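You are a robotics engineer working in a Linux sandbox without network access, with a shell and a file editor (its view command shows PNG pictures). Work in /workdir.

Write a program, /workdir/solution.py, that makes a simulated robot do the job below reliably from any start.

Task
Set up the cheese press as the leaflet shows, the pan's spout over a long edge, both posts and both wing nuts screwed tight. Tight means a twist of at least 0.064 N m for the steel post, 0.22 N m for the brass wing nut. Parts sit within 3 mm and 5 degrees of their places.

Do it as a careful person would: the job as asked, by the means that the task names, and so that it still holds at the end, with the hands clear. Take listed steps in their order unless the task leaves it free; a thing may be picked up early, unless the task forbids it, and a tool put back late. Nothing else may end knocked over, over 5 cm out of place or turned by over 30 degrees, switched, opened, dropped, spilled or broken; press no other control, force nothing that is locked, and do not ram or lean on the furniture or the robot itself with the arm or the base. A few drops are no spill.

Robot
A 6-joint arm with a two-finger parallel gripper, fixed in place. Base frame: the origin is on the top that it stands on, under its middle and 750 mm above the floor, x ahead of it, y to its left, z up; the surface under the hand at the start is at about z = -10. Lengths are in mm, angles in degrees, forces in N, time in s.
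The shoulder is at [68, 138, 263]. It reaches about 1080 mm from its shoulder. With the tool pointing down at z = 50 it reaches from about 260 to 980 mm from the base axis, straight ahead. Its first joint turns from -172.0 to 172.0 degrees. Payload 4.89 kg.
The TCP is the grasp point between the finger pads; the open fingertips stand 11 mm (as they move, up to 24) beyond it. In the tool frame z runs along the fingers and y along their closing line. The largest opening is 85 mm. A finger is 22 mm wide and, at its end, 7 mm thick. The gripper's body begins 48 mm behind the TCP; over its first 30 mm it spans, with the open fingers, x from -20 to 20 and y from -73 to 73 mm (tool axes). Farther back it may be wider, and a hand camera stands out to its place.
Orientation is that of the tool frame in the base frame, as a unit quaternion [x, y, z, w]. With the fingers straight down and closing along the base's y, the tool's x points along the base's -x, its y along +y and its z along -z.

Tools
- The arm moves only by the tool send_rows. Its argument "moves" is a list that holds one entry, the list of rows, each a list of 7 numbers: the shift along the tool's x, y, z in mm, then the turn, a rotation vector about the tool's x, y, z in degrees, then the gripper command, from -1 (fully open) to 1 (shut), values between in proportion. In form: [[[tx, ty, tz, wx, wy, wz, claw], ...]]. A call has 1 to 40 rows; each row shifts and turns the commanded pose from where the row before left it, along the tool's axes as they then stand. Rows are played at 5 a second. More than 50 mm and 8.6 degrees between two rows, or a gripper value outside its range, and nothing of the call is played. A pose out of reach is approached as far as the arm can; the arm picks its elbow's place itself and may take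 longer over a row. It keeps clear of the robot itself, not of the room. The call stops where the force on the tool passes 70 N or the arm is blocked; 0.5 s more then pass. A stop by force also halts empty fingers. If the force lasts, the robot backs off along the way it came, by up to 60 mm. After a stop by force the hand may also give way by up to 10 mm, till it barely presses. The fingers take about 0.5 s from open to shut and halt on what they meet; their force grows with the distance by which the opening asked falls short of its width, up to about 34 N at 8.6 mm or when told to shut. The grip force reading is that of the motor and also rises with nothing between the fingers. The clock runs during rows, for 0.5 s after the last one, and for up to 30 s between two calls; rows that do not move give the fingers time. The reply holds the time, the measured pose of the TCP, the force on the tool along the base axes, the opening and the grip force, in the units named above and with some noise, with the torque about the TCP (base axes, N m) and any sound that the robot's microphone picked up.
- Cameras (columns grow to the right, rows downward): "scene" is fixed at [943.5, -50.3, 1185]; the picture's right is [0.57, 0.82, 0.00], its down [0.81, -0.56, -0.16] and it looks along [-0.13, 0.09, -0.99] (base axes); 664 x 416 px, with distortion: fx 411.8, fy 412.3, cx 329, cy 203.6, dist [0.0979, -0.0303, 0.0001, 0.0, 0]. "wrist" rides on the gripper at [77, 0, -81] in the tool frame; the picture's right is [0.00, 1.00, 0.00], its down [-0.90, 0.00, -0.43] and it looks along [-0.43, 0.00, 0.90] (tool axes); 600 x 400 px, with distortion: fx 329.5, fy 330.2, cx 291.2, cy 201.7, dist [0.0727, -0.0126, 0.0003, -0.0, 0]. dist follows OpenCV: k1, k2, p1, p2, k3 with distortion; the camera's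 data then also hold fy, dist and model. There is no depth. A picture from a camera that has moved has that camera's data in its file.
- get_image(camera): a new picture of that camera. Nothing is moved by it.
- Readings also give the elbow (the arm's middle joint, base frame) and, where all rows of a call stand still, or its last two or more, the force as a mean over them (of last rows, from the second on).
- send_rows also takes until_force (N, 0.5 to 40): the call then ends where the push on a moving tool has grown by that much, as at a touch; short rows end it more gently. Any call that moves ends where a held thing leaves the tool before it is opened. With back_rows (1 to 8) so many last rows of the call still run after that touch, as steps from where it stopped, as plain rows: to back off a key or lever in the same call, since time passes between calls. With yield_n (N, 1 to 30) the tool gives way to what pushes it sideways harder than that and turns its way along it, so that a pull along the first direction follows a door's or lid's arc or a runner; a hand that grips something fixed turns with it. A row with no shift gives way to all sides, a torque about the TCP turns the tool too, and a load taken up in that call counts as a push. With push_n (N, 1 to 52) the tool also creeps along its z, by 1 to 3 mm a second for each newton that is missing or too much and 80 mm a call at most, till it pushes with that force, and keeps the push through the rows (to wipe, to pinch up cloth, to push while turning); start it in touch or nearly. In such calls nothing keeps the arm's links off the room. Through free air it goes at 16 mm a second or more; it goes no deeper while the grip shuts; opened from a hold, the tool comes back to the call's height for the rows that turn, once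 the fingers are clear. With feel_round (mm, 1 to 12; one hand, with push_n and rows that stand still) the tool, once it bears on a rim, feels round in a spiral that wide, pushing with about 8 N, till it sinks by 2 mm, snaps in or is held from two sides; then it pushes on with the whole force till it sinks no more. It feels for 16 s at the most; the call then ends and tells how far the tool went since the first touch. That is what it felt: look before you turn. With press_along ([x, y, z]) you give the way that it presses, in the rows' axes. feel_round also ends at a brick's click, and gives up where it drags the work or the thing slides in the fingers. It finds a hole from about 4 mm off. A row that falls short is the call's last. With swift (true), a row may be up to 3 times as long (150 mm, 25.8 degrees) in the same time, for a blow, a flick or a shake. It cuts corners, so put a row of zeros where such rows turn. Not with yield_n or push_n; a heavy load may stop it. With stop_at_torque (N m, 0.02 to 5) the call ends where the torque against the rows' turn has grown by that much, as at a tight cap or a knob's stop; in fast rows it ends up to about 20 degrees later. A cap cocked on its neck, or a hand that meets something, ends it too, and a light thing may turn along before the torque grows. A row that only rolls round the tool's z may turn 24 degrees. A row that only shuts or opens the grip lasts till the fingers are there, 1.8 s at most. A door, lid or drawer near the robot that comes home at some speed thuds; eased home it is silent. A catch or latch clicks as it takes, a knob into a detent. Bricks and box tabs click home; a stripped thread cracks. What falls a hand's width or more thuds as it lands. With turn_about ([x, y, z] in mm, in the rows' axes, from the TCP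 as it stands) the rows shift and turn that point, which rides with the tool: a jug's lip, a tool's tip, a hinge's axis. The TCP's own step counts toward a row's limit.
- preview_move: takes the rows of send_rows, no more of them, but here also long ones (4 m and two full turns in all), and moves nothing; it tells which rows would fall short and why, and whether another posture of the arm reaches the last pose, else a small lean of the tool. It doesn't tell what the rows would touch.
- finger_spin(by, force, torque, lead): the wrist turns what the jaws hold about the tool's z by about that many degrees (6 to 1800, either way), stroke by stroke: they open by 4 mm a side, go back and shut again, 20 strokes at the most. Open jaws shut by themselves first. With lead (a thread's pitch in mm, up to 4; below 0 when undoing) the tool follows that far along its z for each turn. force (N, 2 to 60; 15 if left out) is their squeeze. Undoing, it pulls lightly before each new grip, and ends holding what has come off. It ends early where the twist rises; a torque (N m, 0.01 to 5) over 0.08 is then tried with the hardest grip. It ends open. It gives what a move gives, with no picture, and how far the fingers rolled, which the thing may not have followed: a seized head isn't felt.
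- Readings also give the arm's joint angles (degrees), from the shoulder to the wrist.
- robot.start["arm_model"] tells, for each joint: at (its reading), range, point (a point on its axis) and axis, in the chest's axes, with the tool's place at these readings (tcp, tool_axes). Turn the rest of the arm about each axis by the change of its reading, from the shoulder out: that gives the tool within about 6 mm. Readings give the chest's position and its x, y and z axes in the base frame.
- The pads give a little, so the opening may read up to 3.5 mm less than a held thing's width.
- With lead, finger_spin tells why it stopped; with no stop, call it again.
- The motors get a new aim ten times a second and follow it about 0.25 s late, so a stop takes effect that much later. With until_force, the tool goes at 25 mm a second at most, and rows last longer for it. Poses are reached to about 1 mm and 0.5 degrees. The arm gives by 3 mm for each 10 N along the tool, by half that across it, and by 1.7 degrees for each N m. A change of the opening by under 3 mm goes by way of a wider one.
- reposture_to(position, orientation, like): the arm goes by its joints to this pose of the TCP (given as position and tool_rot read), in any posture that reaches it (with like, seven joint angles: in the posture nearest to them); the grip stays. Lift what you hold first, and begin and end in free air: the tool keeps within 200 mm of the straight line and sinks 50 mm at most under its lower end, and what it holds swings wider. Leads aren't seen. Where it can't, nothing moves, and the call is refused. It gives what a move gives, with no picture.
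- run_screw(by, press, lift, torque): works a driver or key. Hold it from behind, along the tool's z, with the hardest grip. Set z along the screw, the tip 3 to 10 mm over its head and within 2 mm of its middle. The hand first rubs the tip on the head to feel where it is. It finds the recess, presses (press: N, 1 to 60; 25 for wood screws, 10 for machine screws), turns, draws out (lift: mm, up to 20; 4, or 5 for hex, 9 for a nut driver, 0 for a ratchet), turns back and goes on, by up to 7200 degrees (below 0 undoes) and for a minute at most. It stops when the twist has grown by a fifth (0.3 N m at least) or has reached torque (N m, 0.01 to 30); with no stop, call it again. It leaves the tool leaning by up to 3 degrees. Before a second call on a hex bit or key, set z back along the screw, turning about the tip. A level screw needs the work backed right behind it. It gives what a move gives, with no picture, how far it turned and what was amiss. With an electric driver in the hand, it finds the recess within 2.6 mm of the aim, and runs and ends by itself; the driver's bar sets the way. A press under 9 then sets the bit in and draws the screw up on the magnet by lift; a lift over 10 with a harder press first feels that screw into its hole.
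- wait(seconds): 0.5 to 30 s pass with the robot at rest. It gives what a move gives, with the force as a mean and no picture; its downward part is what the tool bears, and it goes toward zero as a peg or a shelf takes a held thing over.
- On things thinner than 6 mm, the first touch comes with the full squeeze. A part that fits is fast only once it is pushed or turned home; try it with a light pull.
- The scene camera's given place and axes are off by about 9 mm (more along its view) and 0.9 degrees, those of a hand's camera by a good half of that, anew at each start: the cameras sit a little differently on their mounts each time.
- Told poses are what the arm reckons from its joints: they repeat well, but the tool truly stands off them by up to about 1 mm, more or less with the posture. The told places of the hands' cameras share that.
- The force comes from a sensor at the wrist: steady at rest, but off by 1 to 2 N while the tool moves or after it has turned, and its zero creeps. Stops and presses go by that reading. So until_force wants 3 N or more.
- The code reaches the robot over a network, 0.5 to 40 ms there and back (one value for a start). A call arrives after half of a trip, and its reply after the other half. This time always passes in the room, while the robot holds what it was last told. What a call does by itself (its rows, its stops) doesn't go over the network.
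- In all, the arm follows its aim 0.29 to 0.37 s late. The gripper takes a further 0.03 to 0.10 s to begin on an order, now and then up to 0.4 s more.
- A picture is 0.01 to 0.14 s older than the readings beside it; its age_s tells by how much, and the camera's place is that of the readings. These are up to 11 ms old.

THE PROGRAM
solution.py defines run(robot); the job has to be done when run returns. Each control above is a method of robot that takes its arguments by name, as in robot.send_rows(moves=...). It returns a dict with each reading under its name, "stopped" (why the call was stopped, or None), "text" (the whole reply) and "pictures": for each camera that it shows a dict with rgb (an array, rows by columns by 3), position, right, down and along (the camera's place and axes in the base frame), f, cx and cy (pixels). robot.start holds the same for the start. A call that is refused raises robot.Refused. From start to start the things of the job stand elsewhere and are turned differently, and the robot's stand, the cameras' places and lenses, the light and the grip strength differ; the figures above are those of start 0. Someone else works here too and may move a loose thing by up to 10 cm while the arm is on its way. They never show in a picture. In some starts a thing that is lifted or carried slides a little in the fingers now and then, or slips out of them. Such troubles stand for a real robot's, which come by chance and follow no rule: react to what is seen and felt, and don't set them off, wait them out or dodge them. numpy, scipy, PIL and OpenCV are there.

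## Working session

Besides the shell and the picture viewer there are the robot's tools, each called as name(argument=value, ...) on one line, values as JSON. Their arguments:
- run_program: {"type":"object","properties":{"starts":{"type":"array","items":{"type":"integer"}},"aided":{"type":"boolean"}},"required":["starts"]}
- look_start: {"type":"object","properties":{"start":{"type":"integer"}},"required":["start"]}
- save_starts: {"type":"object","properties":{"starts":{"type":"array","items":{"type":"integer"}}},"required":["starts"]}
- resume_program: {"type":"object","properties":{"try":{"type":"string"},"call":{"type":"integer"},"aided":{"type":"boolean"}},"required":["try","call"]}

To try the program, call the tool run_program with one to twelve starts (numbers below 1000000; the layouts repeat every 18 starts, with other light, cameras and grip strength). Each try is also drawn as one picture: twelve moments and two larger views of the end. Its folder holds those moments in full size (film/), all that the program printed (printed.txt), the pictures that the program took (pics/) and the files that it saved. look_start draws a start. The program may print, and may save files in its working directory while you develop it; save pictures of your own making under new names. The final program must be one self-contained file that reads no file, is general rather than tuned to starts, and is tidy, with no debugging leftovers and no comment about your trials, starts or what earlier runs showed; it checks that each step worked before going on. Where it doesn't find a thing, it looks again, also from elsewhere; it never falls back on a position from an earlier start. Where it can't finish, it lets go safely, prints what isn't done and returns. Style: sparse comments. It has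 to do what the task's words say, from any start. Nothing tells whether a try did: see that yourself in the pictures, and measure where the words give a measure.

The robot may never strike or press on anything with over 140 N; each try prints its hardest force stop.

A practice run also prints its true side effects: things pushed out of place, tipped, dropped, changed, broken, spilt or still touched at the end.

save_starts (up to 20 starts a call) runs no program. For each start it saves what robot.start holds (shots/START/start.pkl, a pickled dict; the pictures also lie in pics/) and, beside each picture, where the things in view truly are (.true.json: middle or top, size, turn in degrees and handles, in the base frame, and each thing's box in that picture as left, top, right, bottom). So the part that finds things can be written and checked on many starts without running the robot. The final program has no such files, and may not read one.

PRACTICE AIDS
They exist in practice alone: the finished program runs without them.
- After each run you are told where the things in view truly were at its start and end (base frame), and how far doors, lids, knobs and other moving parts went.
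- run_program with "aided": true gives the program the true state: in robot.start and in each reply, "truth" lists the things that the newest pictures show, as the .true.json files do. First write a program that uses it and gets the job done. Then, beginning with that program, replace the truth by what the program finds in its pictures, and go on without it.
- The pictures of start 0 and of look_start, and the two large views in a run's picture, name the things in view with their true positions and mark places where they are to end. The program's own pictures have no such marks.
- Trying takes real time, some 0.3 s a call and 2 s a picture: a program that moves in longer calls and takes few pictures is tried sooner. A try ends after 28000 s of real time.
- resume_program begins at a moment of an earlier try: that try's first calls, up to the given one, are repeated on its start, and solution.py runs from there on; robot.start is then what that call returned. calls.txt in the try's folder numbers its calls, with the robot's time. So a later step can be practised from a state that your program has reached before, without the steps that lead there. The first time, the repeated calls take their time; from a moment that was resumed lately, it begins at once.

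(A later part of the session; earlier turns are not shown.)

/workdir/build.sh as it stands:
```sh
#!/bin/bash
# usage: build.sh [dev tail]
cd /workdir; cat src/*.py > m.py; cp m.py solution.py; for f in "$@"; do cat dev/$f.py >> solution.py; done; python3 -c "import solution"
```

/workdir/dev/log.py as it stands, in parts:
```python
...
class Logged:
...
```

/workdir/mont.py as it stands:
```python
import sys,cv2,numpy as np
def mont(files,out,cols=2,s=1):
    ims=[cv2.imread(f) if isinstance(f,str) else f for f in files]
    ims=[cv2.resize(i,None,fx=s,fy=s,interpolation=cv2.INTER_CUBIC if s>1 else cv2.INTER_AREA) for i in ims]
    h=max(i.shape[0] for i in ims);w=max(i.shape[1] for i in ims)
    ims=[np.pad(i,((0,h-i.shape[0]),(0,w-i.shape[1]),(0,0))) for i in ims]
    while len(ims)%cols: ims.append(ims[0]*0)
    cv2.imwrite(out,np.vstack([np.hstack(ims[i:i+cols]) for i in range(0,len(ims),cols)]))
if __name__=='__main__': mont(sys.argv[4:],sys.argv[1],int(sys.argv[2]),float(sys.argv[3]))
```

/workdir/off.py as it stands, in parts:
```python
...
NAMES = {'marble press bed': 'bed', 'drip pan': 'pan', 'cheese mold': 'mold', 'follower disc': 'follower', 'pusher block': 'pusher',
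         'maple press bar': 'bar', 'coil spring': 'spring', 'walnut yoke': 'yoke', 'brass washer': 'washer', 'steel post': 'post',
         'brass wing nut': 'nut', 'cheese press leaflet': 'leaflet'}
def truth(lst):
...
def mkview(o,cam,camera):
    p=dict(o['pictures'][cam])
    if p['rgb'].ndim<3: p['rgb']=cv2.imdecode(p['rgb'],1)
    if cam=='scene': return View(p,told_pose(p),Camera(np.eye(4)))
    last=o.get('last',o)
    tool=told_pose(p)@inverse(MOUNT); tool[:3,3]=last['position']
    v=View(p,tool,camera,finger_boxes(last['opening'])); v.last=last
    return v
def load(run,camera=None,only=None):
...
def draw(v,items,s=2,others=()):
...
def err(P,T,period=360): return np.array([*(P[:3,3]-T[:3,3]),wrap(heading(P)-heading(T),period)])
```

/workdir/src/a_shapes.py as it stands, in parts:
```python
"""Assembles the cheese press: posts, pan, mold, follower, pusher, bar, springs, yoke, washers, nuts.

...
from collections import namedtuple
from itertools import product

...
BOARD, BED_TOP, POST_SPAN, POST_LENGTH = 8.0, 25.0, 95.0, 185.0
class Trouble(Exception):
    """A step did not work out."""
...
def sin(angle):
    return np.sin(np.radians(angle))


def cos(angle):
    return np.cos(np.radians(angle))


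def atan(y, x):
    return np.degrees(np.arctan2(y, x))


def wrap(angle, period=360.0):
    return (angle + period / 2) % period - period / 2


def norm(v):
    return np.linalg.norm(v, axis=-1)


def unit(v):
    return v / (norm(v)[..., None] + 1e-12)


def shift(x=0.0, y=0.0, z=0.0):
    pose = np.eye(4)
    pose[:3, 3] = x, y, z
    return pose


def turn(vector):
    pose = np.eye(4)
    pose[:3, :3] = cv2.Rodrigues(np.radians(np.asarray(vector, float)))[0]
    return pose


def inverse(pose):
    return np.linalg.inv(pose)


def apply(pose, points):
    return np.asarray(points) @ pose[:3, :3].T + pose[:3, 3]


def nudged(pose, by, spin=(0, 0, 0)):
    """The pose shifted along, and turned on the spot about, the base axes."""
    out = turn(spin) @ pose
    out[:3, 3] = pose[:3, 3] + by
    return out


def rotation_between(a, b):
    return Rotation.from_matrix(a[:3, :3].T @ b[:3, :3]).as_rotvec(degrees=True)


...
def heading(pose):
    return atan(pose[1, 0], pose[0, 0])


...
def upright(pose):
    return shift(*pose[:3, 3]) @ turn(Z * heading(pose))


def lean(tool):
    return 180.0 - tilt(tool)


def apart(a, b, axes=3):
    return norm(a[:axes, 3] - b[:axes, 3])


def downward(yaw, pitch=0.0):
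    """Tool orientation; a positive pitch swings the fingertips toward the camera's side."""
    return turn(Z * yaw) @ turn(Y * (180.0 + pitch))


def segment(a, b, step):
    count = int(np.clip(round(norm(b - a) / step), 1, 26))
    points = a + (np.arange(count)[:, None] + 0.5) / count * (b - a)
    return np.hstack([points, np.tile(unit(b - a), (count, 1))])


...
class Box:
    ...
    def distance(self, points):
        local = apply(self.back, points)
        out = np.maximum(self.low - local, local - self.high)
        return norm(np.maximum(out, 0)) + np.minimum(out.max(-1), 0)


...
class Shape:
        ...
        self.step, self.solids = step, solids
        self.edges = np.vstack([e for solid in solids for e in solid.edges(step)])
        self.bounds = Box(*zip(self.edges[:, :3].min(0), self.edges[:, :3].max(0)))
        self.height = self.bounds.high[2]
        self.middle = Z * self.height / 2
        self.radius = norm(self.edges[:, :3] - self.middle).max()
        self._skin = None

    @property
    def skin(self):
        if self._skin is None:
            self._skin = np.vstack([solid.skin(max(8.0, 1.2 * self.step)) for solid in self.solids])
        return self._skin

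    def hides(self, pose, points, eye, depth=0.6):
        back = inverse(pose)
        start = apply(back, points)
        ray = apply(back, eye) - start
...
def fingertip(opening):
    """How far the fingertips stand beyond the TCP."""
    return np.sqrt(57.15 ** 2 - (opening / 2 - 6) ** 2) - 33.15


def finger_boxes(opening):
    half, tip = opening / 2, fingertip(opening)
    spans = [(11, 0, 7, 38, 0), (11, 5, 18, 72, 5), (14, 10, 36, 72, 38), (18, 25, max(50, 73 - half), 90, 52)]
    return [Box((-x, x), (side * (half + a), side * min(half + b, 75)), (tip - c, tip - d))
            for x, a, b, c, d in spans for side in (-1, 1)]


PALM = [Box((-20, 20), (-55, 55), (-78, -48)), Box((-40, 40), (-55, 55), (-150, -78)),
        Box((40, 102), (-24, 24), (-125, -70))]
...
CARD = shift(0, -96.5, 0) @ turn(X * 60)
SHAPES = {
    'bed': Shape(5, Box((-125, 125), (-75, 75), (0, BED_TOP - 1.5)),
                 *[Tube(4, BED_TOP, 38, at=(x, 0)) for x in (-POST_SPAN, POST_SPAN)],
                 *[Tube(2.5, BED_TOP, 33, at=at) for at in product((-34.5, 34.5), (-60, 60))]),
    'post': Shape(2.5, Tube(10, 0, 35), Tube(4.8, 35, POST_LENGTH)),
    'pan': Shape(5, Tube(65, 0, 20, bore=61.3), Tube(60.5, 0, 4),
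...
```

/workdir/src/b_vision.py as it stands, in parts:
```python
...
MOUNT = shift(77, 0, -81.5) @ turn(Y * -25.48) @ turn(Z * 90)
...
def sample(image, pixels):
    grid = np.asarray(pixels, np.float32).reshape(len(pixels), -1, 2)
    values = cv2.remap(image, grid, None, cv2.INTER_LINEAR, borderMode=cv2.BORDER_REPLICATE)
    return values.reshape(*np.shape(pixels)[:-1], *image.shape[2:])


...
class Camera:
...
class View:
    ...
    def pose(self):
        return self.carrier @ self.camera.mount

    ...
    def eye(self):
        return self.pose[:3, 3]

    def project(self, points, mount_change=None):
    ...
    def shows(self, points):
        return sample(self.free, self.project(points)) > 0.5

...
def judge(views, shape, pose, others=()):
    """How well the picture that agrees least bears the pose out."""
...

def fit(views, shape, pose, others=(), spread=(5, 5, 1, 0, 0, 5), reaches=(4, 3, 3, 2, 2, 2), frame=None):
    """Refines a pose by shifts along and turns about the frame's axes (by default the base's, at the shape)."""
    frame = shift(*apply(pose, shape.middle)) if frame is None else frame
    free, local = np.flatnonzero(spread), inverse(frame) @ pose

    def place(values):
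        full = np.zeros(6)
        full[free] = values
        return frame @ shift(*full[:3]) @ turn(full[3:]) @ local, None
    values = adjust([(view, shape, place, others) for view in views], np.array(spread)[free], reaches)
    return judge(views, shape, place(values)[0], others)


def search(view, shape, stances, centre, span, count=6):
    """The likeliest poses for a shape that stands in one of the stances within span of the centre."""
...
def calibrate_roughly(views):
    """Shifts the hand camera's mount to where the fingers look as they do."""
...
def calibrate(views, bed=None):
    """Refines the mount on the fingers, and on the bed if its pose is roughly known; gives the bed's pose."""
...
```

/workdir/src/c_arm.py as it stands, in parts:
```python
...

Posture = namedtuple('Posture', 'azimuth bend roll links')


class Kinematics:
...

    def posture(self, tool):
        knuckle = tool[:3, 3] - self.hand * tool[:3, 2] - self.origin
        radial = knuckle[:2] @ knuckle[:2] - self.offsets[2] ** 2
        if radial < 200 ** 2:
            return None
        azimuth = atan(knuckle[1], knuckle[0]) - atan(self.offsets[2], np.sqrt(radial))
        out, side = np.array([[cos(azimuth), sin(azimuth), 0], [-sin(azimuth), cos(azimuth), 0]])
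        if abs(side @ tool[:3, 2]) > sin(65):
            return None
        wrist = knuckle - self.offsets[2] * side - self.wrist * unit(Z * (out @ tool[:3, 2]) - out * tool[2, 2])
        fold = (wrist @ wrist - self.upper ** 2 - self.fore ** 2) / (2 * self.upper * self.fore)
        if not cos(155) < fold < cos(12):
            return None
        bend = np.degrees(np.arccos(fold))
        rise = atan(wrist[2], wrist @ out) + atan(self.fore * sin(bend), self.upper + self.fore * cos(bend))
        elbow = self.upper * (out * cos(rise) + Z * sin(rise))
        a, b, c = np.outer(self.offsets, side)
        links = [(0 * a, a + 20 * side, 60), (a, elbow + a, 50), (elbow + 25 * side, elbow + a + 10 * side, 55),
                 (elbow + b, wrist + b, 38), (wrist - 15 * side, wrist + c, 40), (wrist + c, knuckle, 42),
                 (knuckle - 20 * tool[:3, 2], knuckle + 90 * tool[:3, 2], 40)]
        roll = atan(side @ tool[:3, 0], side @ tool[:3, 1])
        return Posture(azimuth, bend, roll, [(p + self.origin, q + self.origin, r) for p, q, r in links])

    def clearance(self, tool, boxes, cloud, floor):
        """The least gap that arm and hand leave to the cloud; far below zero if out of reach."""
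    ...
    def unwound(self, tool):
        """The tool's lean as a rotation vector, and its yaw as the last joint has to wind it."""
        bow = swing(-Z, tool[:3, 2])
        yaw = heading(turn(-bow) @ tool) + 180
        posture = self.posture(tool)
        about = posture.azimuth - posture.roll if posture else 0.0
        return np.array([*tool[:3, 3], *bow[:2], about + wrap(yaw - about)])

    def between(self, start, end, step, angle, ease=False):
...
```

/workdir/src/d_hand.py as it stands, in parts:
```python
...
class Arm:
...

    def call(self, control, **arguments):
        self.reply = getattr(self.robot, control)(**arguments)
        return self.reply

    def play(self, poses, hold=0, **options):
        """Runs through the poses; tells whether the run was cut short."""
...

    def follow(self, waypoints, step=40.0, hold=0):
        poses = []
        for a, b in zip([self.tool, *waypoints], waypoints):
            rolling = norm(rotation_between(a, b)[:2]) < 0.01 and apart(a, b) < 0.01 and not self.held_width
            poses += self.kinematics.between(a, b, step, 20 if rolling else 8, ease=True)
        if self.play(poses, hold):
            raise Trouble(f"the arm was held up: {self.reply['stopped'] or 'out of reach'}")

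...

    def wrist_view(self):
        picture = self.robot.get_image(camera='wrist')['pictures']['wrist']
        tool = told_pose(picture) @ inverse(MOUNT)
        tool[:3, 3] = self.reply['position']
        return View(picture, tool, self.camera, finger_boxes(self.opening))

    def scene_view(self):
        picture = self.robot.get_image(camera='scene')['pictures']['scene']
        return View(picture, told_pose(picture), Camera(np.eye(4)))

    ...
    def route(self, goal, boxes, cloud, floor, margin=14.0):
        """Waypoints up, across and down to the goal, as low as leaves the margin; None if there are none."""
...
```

View /workdir/v/a.png

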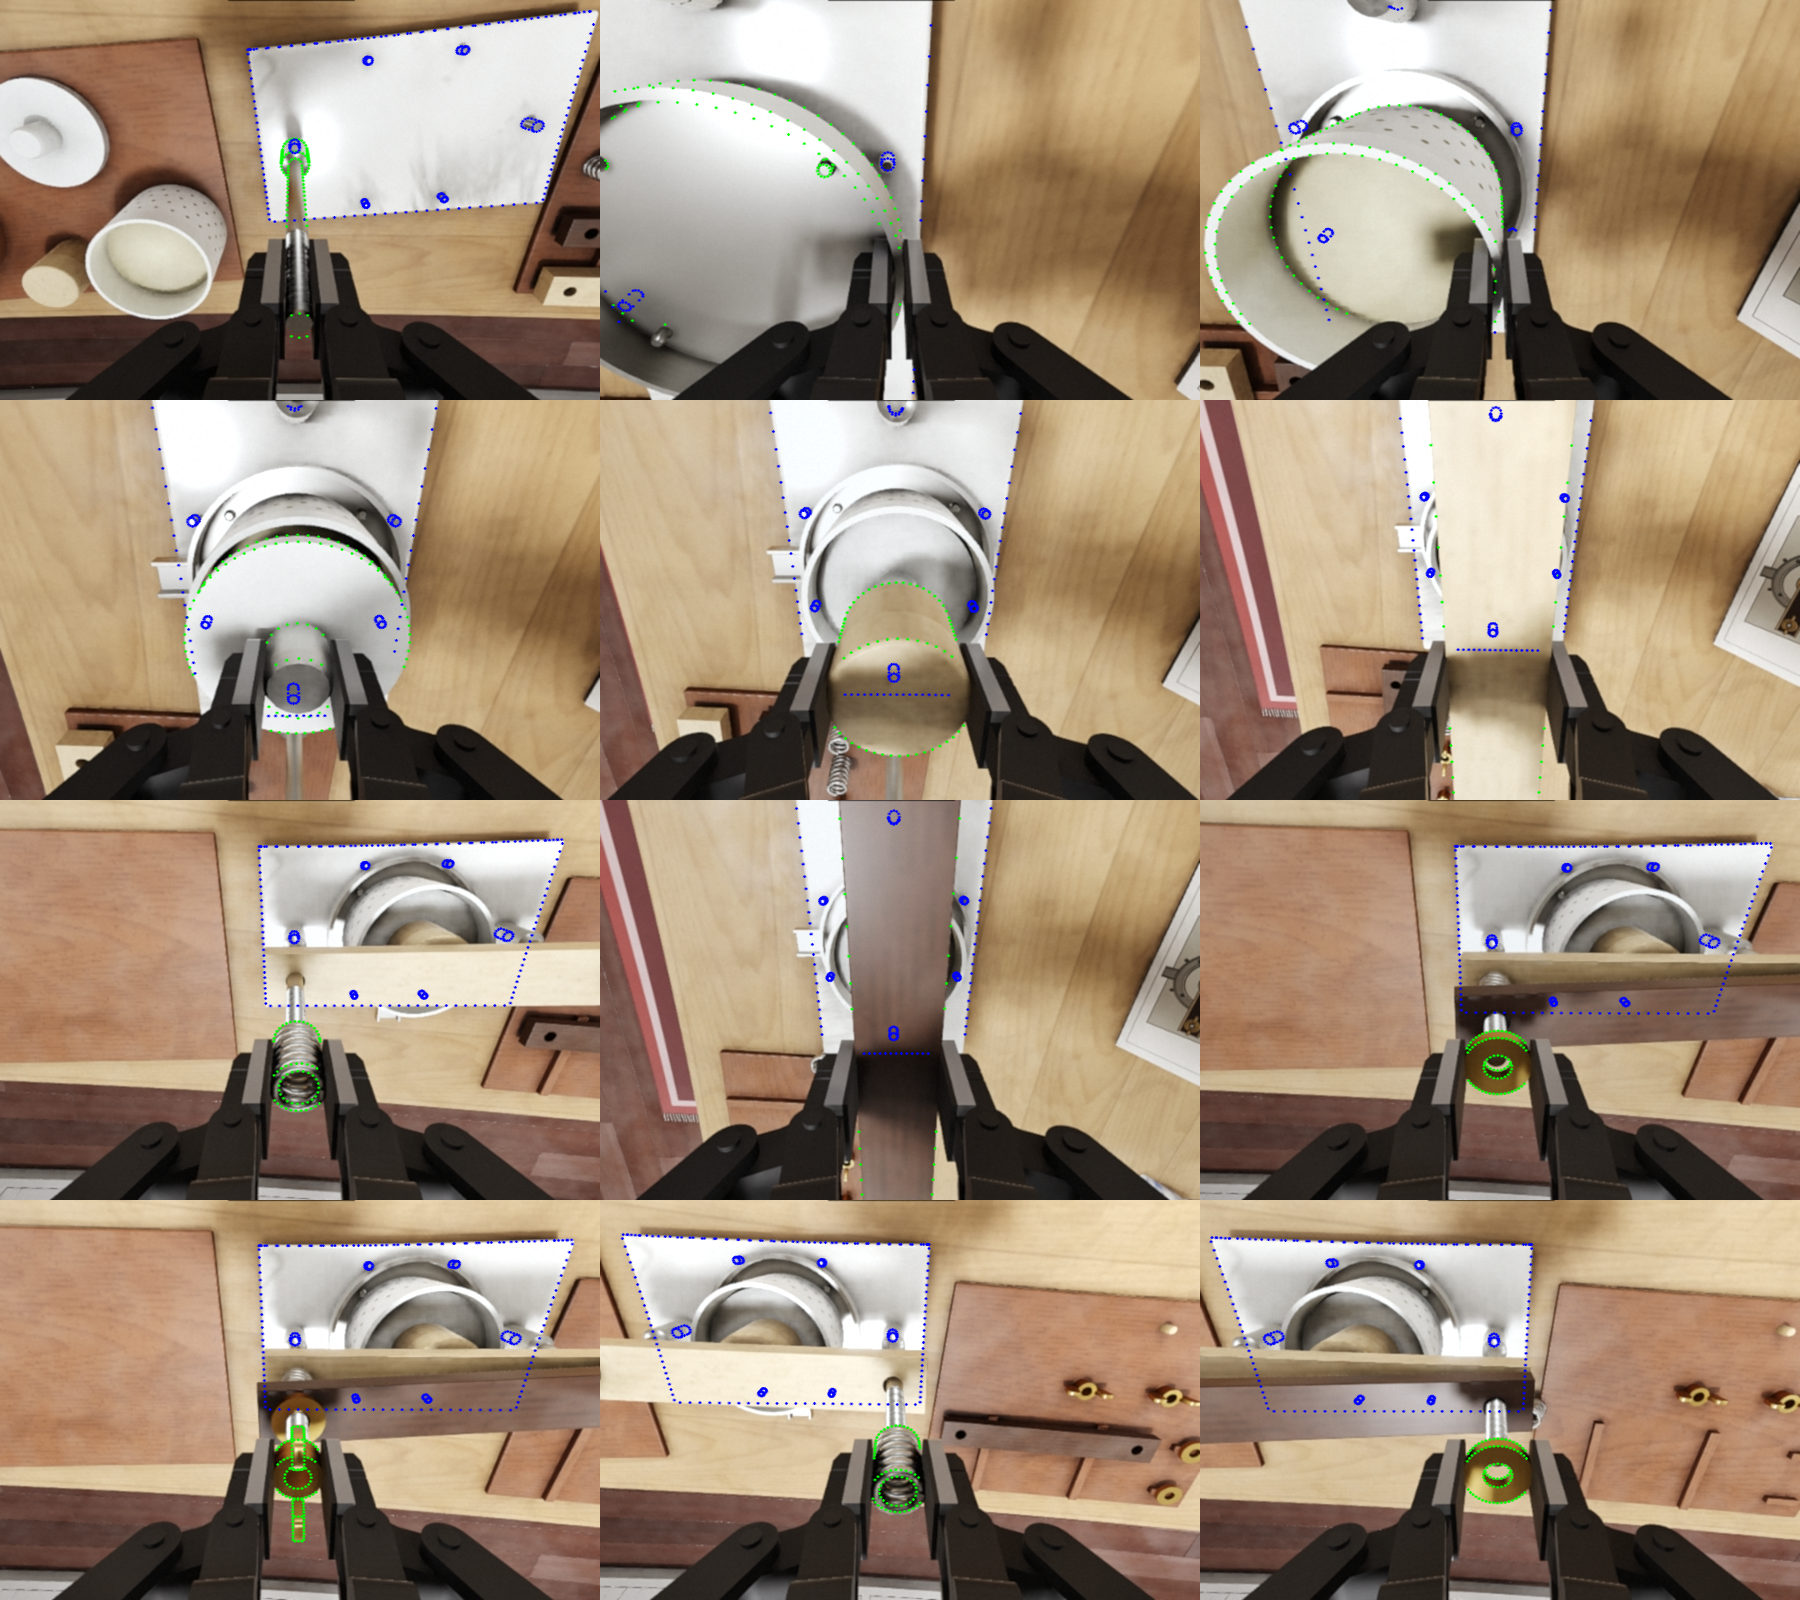

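```bash
cd /workdir && python3 - <<'E'
s=open('src/b_vision.py').read()
s=s.replace('''def fit(views''','''def paleness(view, shape, pose):
    """The share of a slab's upper outline along which it is paler than its surroundings."""
    face = shape.solids[0]
    ring = apply(pose, face.corners[[1, 3, 7, 5]])
    points = np.vstack([segment(a, b, 10)[:, :3] for a, b in zip(ring, np.roll(ring, 1, 0))])
    points = points[view.shows(points)]
    if len(points) < 10:
        return 0.0
    outward = unit(points - ring.mean(0))
    inside, outside = (sample(view.image[..., 2], view.project(points + way * outward)) for way in (-8, 12))
    return np.mean(inside > 1.07 * outside)


def fit(views''')
open('src/b_vision.py','w').write(s)
E
./build.sh; cat > t.py <<'E'
from off import *
import json
sh=SHAPES['leaflet'];ims=[]
def go(v,T,z,c,span,tag):
    t=time.time()
    C=search(v,sh,[shift(0,0,z)@turn(Z*a) for a in range(-10,190,3)],c,span,14)
    R=[fit([v],sh,P,spread=(15,15,5,0,0,5),reaches=(8,6,5,4,3,2,2)) for P in C]
    R=sorted(((r.score*paleness(v,sh,r.pose),r) for r in R),key=lambda a:-a[0])
    print(tag,round(time.time()-t,1),*['%.2f/%.2f/%.1f:%s'%(s,r.score,r.seen,int(apart(r.pose,T,2)) if T is not None else r.pose[:2,3].astype(int)) for s,r in R[:4]], err(R[0][1].pose,T) if T is not None else heading(R[0][1].pose))
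    ims.append(draw(v,[('leaflet',R[0][1].pose)],1))
for s in range(18):
    o=pickle.load(open(f'shots/{s}/start.pkl','rb'))
    T=dict(truth(sum((json.load(open(f'shots/{s}/pics/000_{c}.true.json'))['things'] for c in('scene','wrist')),[])))
    go(mkview(o,'scene',None),T.get('leaflet'),T['bed'][2,3],np.array([400,50,0]),400,s)
for s in (1,2,6,12):
    W=[v for v in load(f'runs/010_start{s}',Camera(np.load(f'cal{s}.npy'))) if v.cam=='wrist']
    v=max(W,key=lambda w:w.eye[2]);T=dict(v.truth)
    go(v,T.get('leaflet'),0 if s in(1,12) else -10,np.array([400,50,0]),400,'w%d'%s)
mont(ims,'v/a.png',5,.6)
E
python3 t.py
```

```text
0 2.1 0.80/0.80/1.0:33 0.78/0.78/1.0:35 0.77/0.77/1.0:37 0.59/0.66/1.0:29 [-16.31 -28.98   8.57   0.03]
1 1.8 0.22/0.44/0.7:743 0.20/0.44/0.7:739 0.18/0.42/0.8:736 0.18/0.38/1.0:469 [ 426.56 -609.12   -0.24  -14.79]
2 1.2 0.46/0.72/0.6:11 0.46/0.72/0.6:11 0.24/0.48/0.6:94 0.18/0.42/1.0:619 [ 2.61 10.84 -0.99 -0.39]
3 1.2 0.21/0.41/1.0:677 0.20/0.43/1.0:672 0.20/0.38/1.0:711 0.16/0.38/1.0:405 [ 320.14  597.54   -0.61 -105.44]
4 1.5 0.66/0.78/0.5:21 0.25/0.51/1.0:536 0.18/0.57/1.0:518 0.17/0.60/1.0:526 [-18.11 -11.12   0.63  -1.05]
5 2.1 0.75/0.80/1.0:21 0.63/0.74/1.0:22 0.28/0.53/1.0:30 0.25/0.34/1.0:26 [-0.55 21.75  5.25 -0.38]
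6 2.1 0.94/0.94/0.5:[386  26] 0.94/0.94/0.5:[386  26] 0.24/0.44/1.0:[754 393] 0.22/0.51/1.0:[764 394] 92.94213108826243
7 2.2 0.66/0.76/0.6:29 0.42/0.59/0.5:236 0.27/0.48/0.6:91 0.23/0.48/1.0:450 [-23.79 -16.59  -2.97  -0.97]
8 2.1 0.63/0.76/0.5:3 0.18/0.42/1.0:692 0.16/0.38/1.0:386 0.15/0.35/1.0:656 [ 2.22  2.98  1.76 -0.12]
9 1.8 0.65/0.77/0.6:32 0.27/0.48/1.0:460 0.20/0.41/1.0:470 0.18/0.39/1.0:473 [-22.28 -23.72   6.75  -0.85]
10 1.3 0.62/0.86/0.6:[ 381 -141] 0.62/0.86/0.6:[ 381 -141] 0.21/0.43/1.0:[757 441] 0.18/0.42/1.0:[731 441] 104.28106269957813
11 2.3 0.58/0.71/1.0:[320 314] 0.24/0.47/0.9:[ 332 -300] 0.22/0.41/1.0:[307 298] 0.20/0.40/1.0:[ 296 -264] 29.998075239470687
12 2.5 0.84/0.84/0.5:[364 337] 0.19/0.47/1.0:[574  53] 0.19/0.48/1.0:[440 -82] 0.18/0.45/1.0:[468 -54] 51.69418652512493
13 2.3 0.53/0.59/0.8:10 0.31/0.44/0.8:22 0.28/0.49/0.9:489 0.22/0.51/0.8:67 [-6.31 -8.35  8.87  0.7 ]
14 2.5 0.72/0.82/1.0:8 0.72/0.82/1.0:7 0.43/0.59/1.0:15 0.42/0.61/1.0:16 [-6.96  4.16  2.46 -0.47]
15 2.1 0.33/0.49/0.6:117 0.22/0.44/1.0:634 0.21/0.41/1.0:600 0.18/0.44/1.0:427 [ -35.9  -111.97   -0.26  148.76]
16 1.4 0.73/0.78/1.0:17 0.50/0.61/1.0:20 0.44/0.59/1.0:21 0.40/0.66/1.0:29 [-2.41 17.48  3.68 -0.35]
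17 1.9 0.39/0.52/0.9:5 0.22/0.46/0.7:743 0.15/0.37/1.0:396 0.15/0.43/1.0:586 [ 5.22 -1.52 -1.91 -1.47]
w1 4.7 0.76/0.76/0.9:1 0.73/0.73/0.9:1 0.50/0.62/0.9:9 0.35/0.55/0.8:84 [0.79 1.29 1.34 0.32]
w2 4.9 0.34/0.63/0.8:1 0.32/0.65/0.8:1 0.30/0.54/0.8:87 0.25/0.54/0.8:33 [-0.47  1.69  1.19  0.37]
w6 7.7 0.64/0.71/0.9:8 0.59/0.64/0.9:1 0.29/0.48/0.9:35 0.27/0.52/0.7:108 [-5.75  5.79 -5.08  0.27]
w12 6.6 0.71/0.71/0.8:1 0.71/0.71/0.8:1 0.39/0.56/0.7:67 0.38/0.56/0.7:31 [ 1.   -0.27  2.13  0.43]
```

View /workdir/v/a.png

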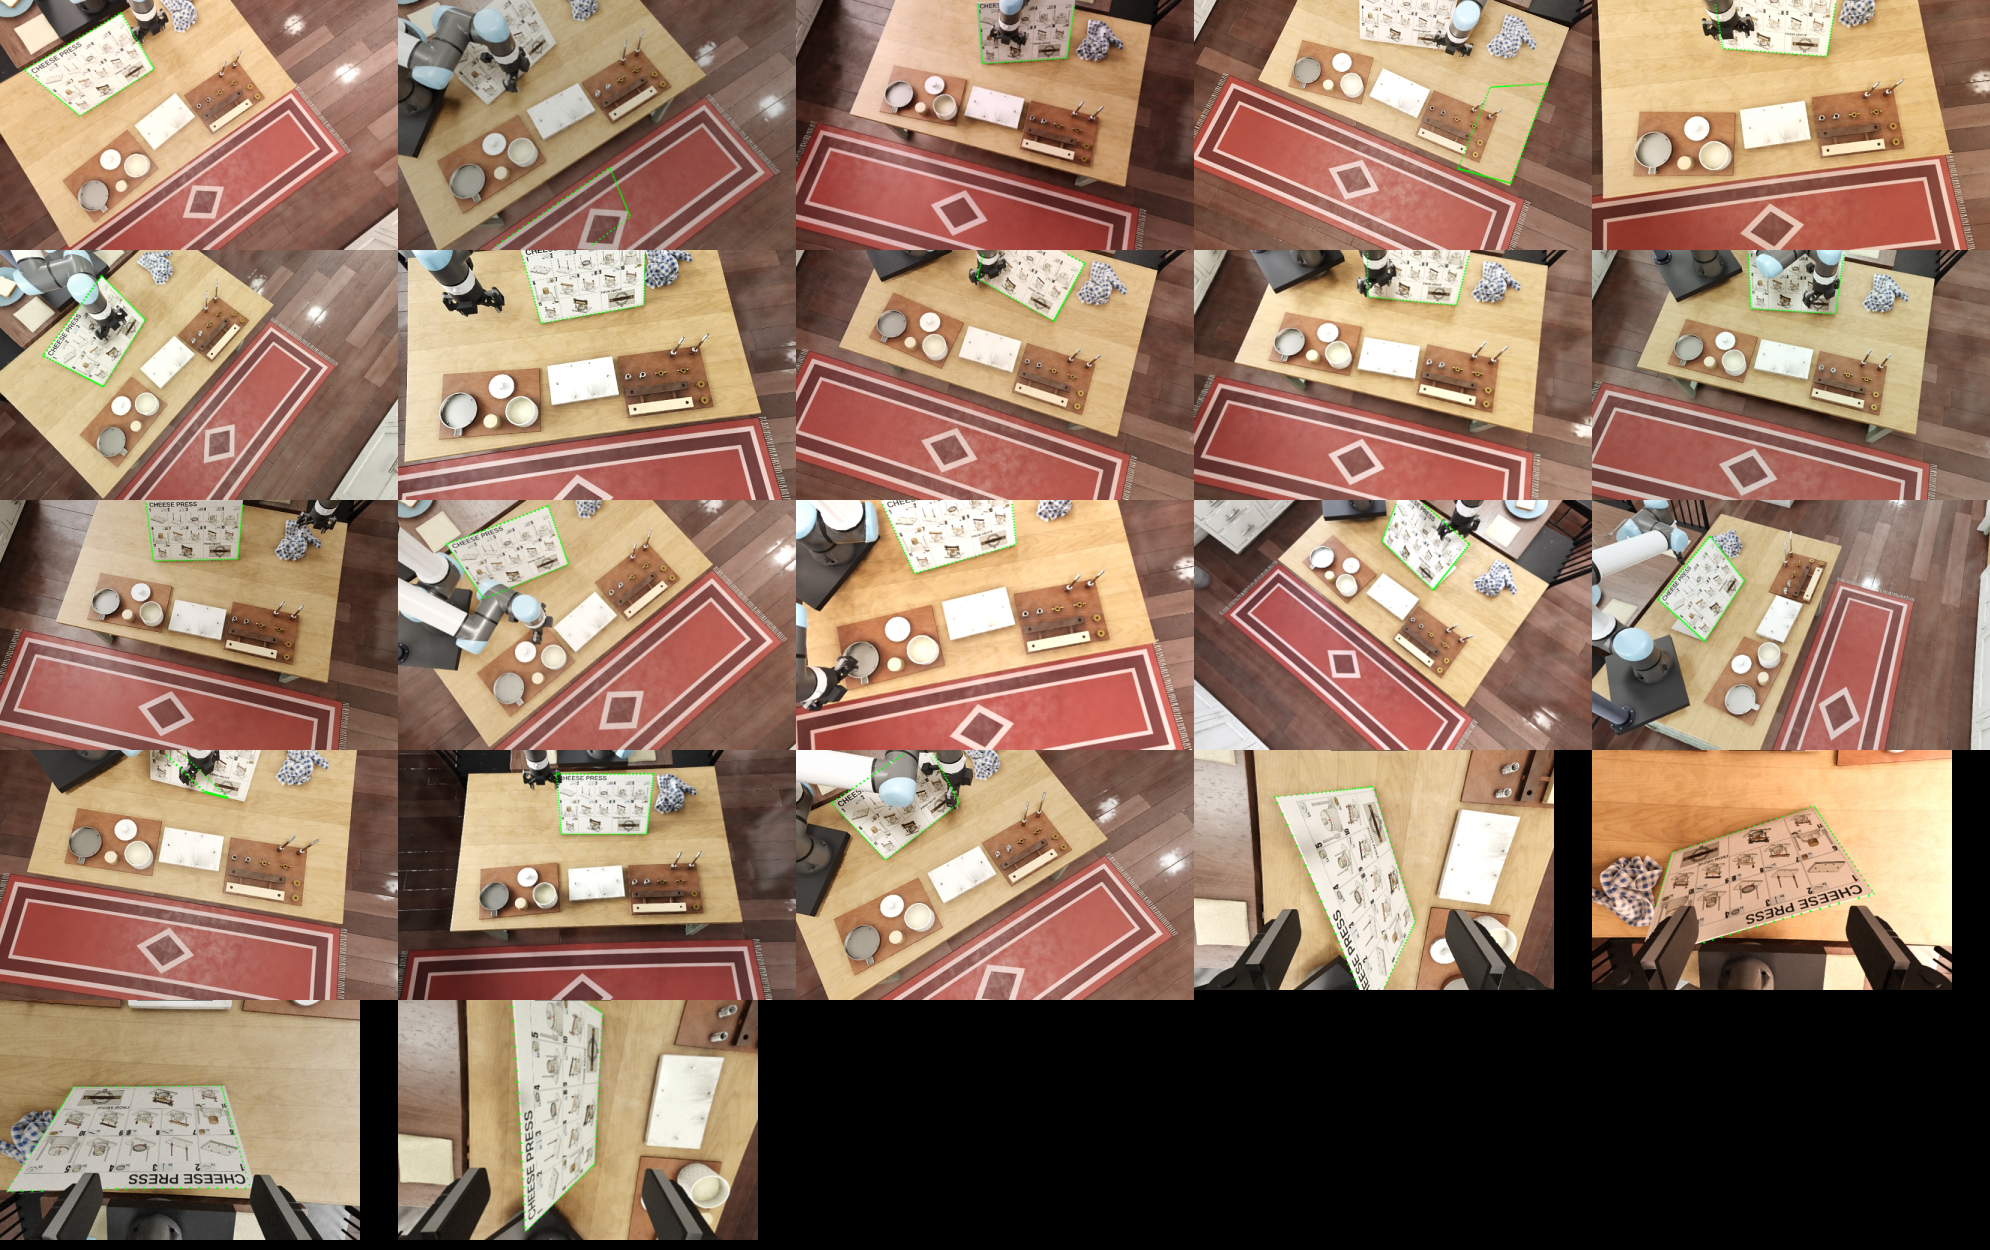

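```bash
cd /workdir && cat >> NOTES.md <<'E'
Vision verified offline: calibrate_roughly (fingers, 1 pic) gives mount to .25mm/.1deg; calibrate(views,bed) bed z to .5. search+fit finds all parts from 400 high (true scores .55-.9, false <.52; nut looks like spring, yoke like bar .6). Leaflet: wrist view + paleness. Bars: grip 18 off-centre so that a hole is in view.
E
cat > src/e_bench.py <<'E'


# ---------------------------------------------------------------- where things are

# In the leaflet's order. period: of its looks about z; rests: heights over the table at which it may
# stand; clear: the least score of a sighting; seat, mouth: its underside over the bed when in place
# and where it can first catch; grip: the spot between the pads; low: the fingers' lowest point.
Part = namedtuple('Part', 'sides period rests clear seat mouth grip low width gape')
PARTS = {
    'post': Part((-1, 1), 0, (8, 0), 0.42, 5, 13, (0, 0, 168), 151, 9.5, 30),
    'pan': Part((0,), 360, (8, 0), 0.40, 0, 8, (0, 63.2, 14), 6.5, 4.5, 20),
    'mold': Part((0,), 0, (8, 0), 0.48, 4, 10, (0, 48.5, 63), 52, 4.2, 20),
    'follower': Part((0,), 0, (8, 0), 0.48, 46, 74, (0, 0, 25), 13, 25.8, 44),
    'pusher': Part((0,), 0, (8, 0), 0.50, 56, 80, (0, 0, 35), 22, 47.6, 66),
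    'bar': Part((0,), 180, (16, 8, 0), 0.62, 101, 185, (-18, 0, 9), 1.5, 36, 50),
    'spring': Part((-1, 1), 0, (8, 0), 0.44, 117, 185, (0, 0, 19), 7, 20.2, 36),
    'yoke': Part((0,), 180, (16, 8, 0), 0.52, 149, 185, (-18, 0, 6), -4, 30, 46),
    'washer': Part((-1, 1), 0, (15, 8, 0), 0.56, 161, 185, (0, 0, 2.5), -4.5, 25.8, 42),
    'nut': Part((-1, 1), 180, (8, 0), 0.48, 175.3, 185, (0, 0, 7), 1.5, 18.7, 36),
}
SEARCH_ORDER = 'pan', 'mold', 'follower', 'pusher', 'bar', 'yoke', 'washer', 'nut', 'post', 'spring'
GAZE = unit(np.array([0, -0.1, 1]))


class Thing:
    def __init__(self, kind, pose):
        self.kind, self.pose, self.shape, self.part = kind, pose, SHAPES[kind], PARTS.get(kind)
        self.fitted = False

    @property
    def middle(self):
        return apply(self.pose, self.shape.middle)

    def overlaps(self, other):
        def inside(a, b):
            local = apply(inverse(b.pose), a.middle)
            if b.part and not b.part.period:
                return norm(local[:2]) < b.shape.bounds.high[0] + 6 and -6 < local[2] < b.shape.height + 6
            return b.shape.bounds.distance(local) < 7
        return inside(self, other) or inside(other, self)


class Bench:
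    """Keeps track of the things on the table and moves the hand among them."""

    def __init__(self, robot):
        self.arm = Arm(robot)
        self.kinematics = self.arm.kinematics
        self.things, self.bed, self.leaflet = [], None, None
        self.table, self.unexplored = 0.0, 270.0
        self.load, self.held = None, None

    def loose(self, kind):
        return [thing for thing in self.things if thing.kind == kind and not thing.fitted]

    def missing(self):
        return [kind for kind in SEARCH_ORDER if sum(t.kind == kind for t in self.things) < len(PARTS[kind].sides)]

    def cloud(self, *left_out):
        skins = [apply(t.pose, t.shape.skin) for t in self.things if t is not self.load and t not in left_out]
        return np.vstack([np.zeros((0, 3))] + skins)

    def neighbours(self, thing):
        return [(t.shape, t.pose) for t in self.things
                if t is not thing and t.part and norm(t.middle - thing.middle) < t.shape.radius + thing.shape.radius + 40]

    def go(self, goal, needed=True):
        boxes = PALM + finger_boxes(self.arm.opening)
        if self.load:
            boxes = boxes + [Box(*zip(self.load.shape.bounds.low, self.load.shape.bounds.high), self.held)]
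        way = self.arm.route(goal, boxes, self.cloud(), self.table + BOARD, 22 if self.load else 14)
        if way:
            self.arm.follow(way, 26 if self.load else 42, hold=1)
        elif needed:
            raise Trouble('there is no free way for the arm')
        return bool(way)

    def look(self, target, distance, yaws=None, pitch=15):
        """A picture of the target from the free pose that comes nearest to what is asked."""
        now, options = self.kinematics.unwound(self.arm.tool)[5], []
        for yaw, tip, scale in product(range(0, 360, 15), range(-35, 46, 10), (1, 1.2, 1.5, 0.85)):
            tool = downward(yaw, tip)
            tool = nudged(tool, target - apply(tool @ MOUNT, GAZE * distance * scale))
            posture = self.kinematics.posture(tool)
            if posture and posture.bend > 22 and tool[2, 3] > self.table + self.unexplored + 30:
                askew = min(abs(wrap(yaw - wanted)) for wanted in yaws) if yaws else 0
                winding = abs(posture.azimuth - posture.roll - now)
                options.append((askew / 2 + abs(tip - pitch) + winding / 15 + 70 * abs(scale - 1), tool))
        cloud, boxes = self.cloud(), PALM + finger_boxes(self.arm.opening)
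        free = (tool for _, tool in sorted(options, key=lambda option: option[0])
                if self.kinematics.clearance(tool, boxes, cloud, self.table) > 22)
        for tool in islice(free, 8):
            if self.go(tool, needed=False):
                return self.arm.wrist_view()
        raise Trouble('there is no place to look from')

    def views_of(self, targets, distance):
        for target in targets:
            with suppress(Trouble):
                yield self.look(target, distance), target

    def candidates(self, view, kind, centre, span, levels, yaws=None):
        shape, period = SHAPES[kind], PARTS[kind].period
        if yaws is None or not period:
            yaws = np.arange(0, period or 1, np.clip(400 / shape.radius, 3, 15))
        stances = [[shift(z=level) @ turn(Z * yaw) for yaw in yaws] for level in levels]
        return [pose for same in stances for pose in search(view, shape, same, centre, span, 3 if span < 50 else 16)]

    def scan(self, view, centre, span, thorough=False):
        """Adds the missing parts that the picture shows."""
        for kind in self.missing():
            part, shape = PARTS[kind], SHAPES[kind]
            levels = [self.table + rest for rest in (part.rests if thorough else part.rests[:1])]
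            sightings = [fit([view], shape, pose, spread=(5, 5, 0, 0, 0, 5 * bool(part.period)))
                         for pose in self.candidates(view, kind, centre, span, levels)]
            for sighting in sorted(sightings, key=lambda s: -s.score):
                thing = Thing(kind, sighting.pose)
                if (sighting.score > part.clear + 0.04 and sighting.seen > 0.75 and kind in self.missing()
                        and not any(thing.overlaps(other) for other in self.things)):
                    self.things.append(thing)

    def hunt(self, targets, distance, thorough=False):
        for view, target in self.views_of(targets, distance):
            self.scan(view, target, 0.6 * distance, thorough)
            if not self.missing():
                return

    def pinpoint(self, thing, views):
        """Sharpens a loose part's pose from close pictures; forgets the part if they don't show it."""
        part, others = thing.part, self.neighbours(thing)
        spread = np.array([5, 5, 6, 0, 0, 5 * bool(part.period)])
        yaws = heading(thing.pose) + np.array([-1, 0, 1]) * 400 / thing.shape.radius
        starts = [thing.pose] + self.candidates(views[-1], thing.kind, thing.middle, 16, [thing.pose[2, 3]], yaws)
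        best = best_of(fit(views, thing.shape, pose, others, spread, (7, 5, 4, 3, 3, 2, 2)) for pose in starts)
        if best.score < part.clear - 0.05 or best.seen < 0.4:
            self.things.remove(thing)
            raise Trouble('it is not where it was')
        sink = min((self.table + rest - best.pose[2, 3] for rest in part.rests), key=abs)
        if abs(sink) < (3 if len(views) > 1 else 6):
            best = fit(views, thing.shape, nudged(best.pose, Z * sink), others, spread * [1, 1, 0, 1, 1, 1])
        thing.pose = best.pose if part.period else shift(*best.pose[:3, 3]) @ turn(Z * heading(thing.pose))

    def slabs(self, view, kind, yaws, centre, span):
        """Sightings of the bed or the leaflet, best first."""
        shape = SHAPES[kind]
        poses = search(view, shape, [shift(z=self.table) @ turn(Z * yaw) for yaw in yaws], centre, span, 12)
        found = [fit([view], shape, pose, (), (15, 15, 12, 0, 0, 5), (8, 6, 5, 4, 3, 2, 2)) for pose in poses]
        found = [s._replace(score=s.score * (1 + paleness(view, shape, s.pose)) / 2) for s in found if s.seen > 0.55]
        return sorted(found, key=lambda s: -s.score)

    def find_bed(self):
        def guesses():
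            for _ in range(2):
                for sighting in self.slabs(self.arm.scene_view(), 'bed', range(0, 180, 3), 600 * X, 560)[:2]:
                    yield sighting.pose[:3, 3]
            for reach, angle in product((700, 450), (0, 30, -30, 60, -60)):
                yield reach * np.array([cos(angle), sin(angle), 0])
        for view, target in self.views_of(guesses(), 450):
            for sighting in self.slabs(view, 'bed', range(0, 180, 3), target, 220)[:1]:
                if sighting.score > 0.5:
                    facing = sighting.pose[:3, 1] @ sighting.pose[:3, 3] > 0
                    return sighting.pose @ turn(Z * 180 * facing), view
        raise Trouble('the bed was not found')

    def find_leaflet(self):
        """Looks for the leaflet's stand on the robot's side of the bed, where the arm could meet it."""
        yaws = heading(self.bed.pose) + np.arange(-75, 76, 3)
        for along in (0, 220, -220):
            with suppress(Trouble):
                target = apply(self.bed.pose, [along, 320, 130])
                views = [self.look(target, 520, [heading(self.bed.pose) + 90], 10)]
                for sighting in self.slabs(views[0], 'leaflet', yaws, target, 300)[:1]:
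                    if sighting.score > 0.42:
                        self.leaflet = Thing('leaflet', sighting.pose)
                        self.things.append(self.leaflet)
                        return

    def measure_bed(self):
        """Finds the bed and, from pictures of it, the table's height and the hand camera's mount."""
        for _ in range(3):
            pose, view = self.find_bed()
            self.bed, self.table = Thing('bed', pose), pose[2, 3]
            if not self.leaflet:
                self.find_leaflet()
            across = heading(pose) - 90
            views = [view] + [self.look(self.bed.middle, 400, [across + yaw]) for yaw in (110, 0, -110)]
            calibrate_roughly(views)
            pose = calibrate(views, fit(views, self.bed.shape, pose, spread=(9, 9, 9, 0, 0, 3)).pose)
            if judge(views, self.bed.shape, pose).score > 0.45:
                self.bed.pose, self.table = pose, pose[2, 3]
                self.things.append(self.bed)
                return
        raise Trouble('the bed could not be measured')

    def survey(self, thorough=False):
        spots = [(320, -30), (-330, -30), (400, 40), (-430, -30), (250, 80), (-250, 80), (0, 130), (0, -150),
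                 (600, 0), (-650, 0), (400, 280), (-400, 280)]
        self.hunt([apply(self.bed.pose, [x, y, 30]) for x, y in spots], 420, thorough)

    def track_bed(self, views):
        """Follows the bed, and all that is on it, if it has been moved; tells whether it has."""
        bed, others = self.bed, self.neighbours(self.bed)
        best = fit(views, bed.shape, bed.pose, others, (1, 1, 0, 0, 0, 0.5))
        if best.score < 0.45:
            stances = [shift(z=self.table) @ turn(Z * (heading(bed.pose) + yaw)) for yaw in range(-45, 46, 3)]
            found = [fit(views, bed.shape, pose, others, (5, 5, 0, 0, 0, 3))
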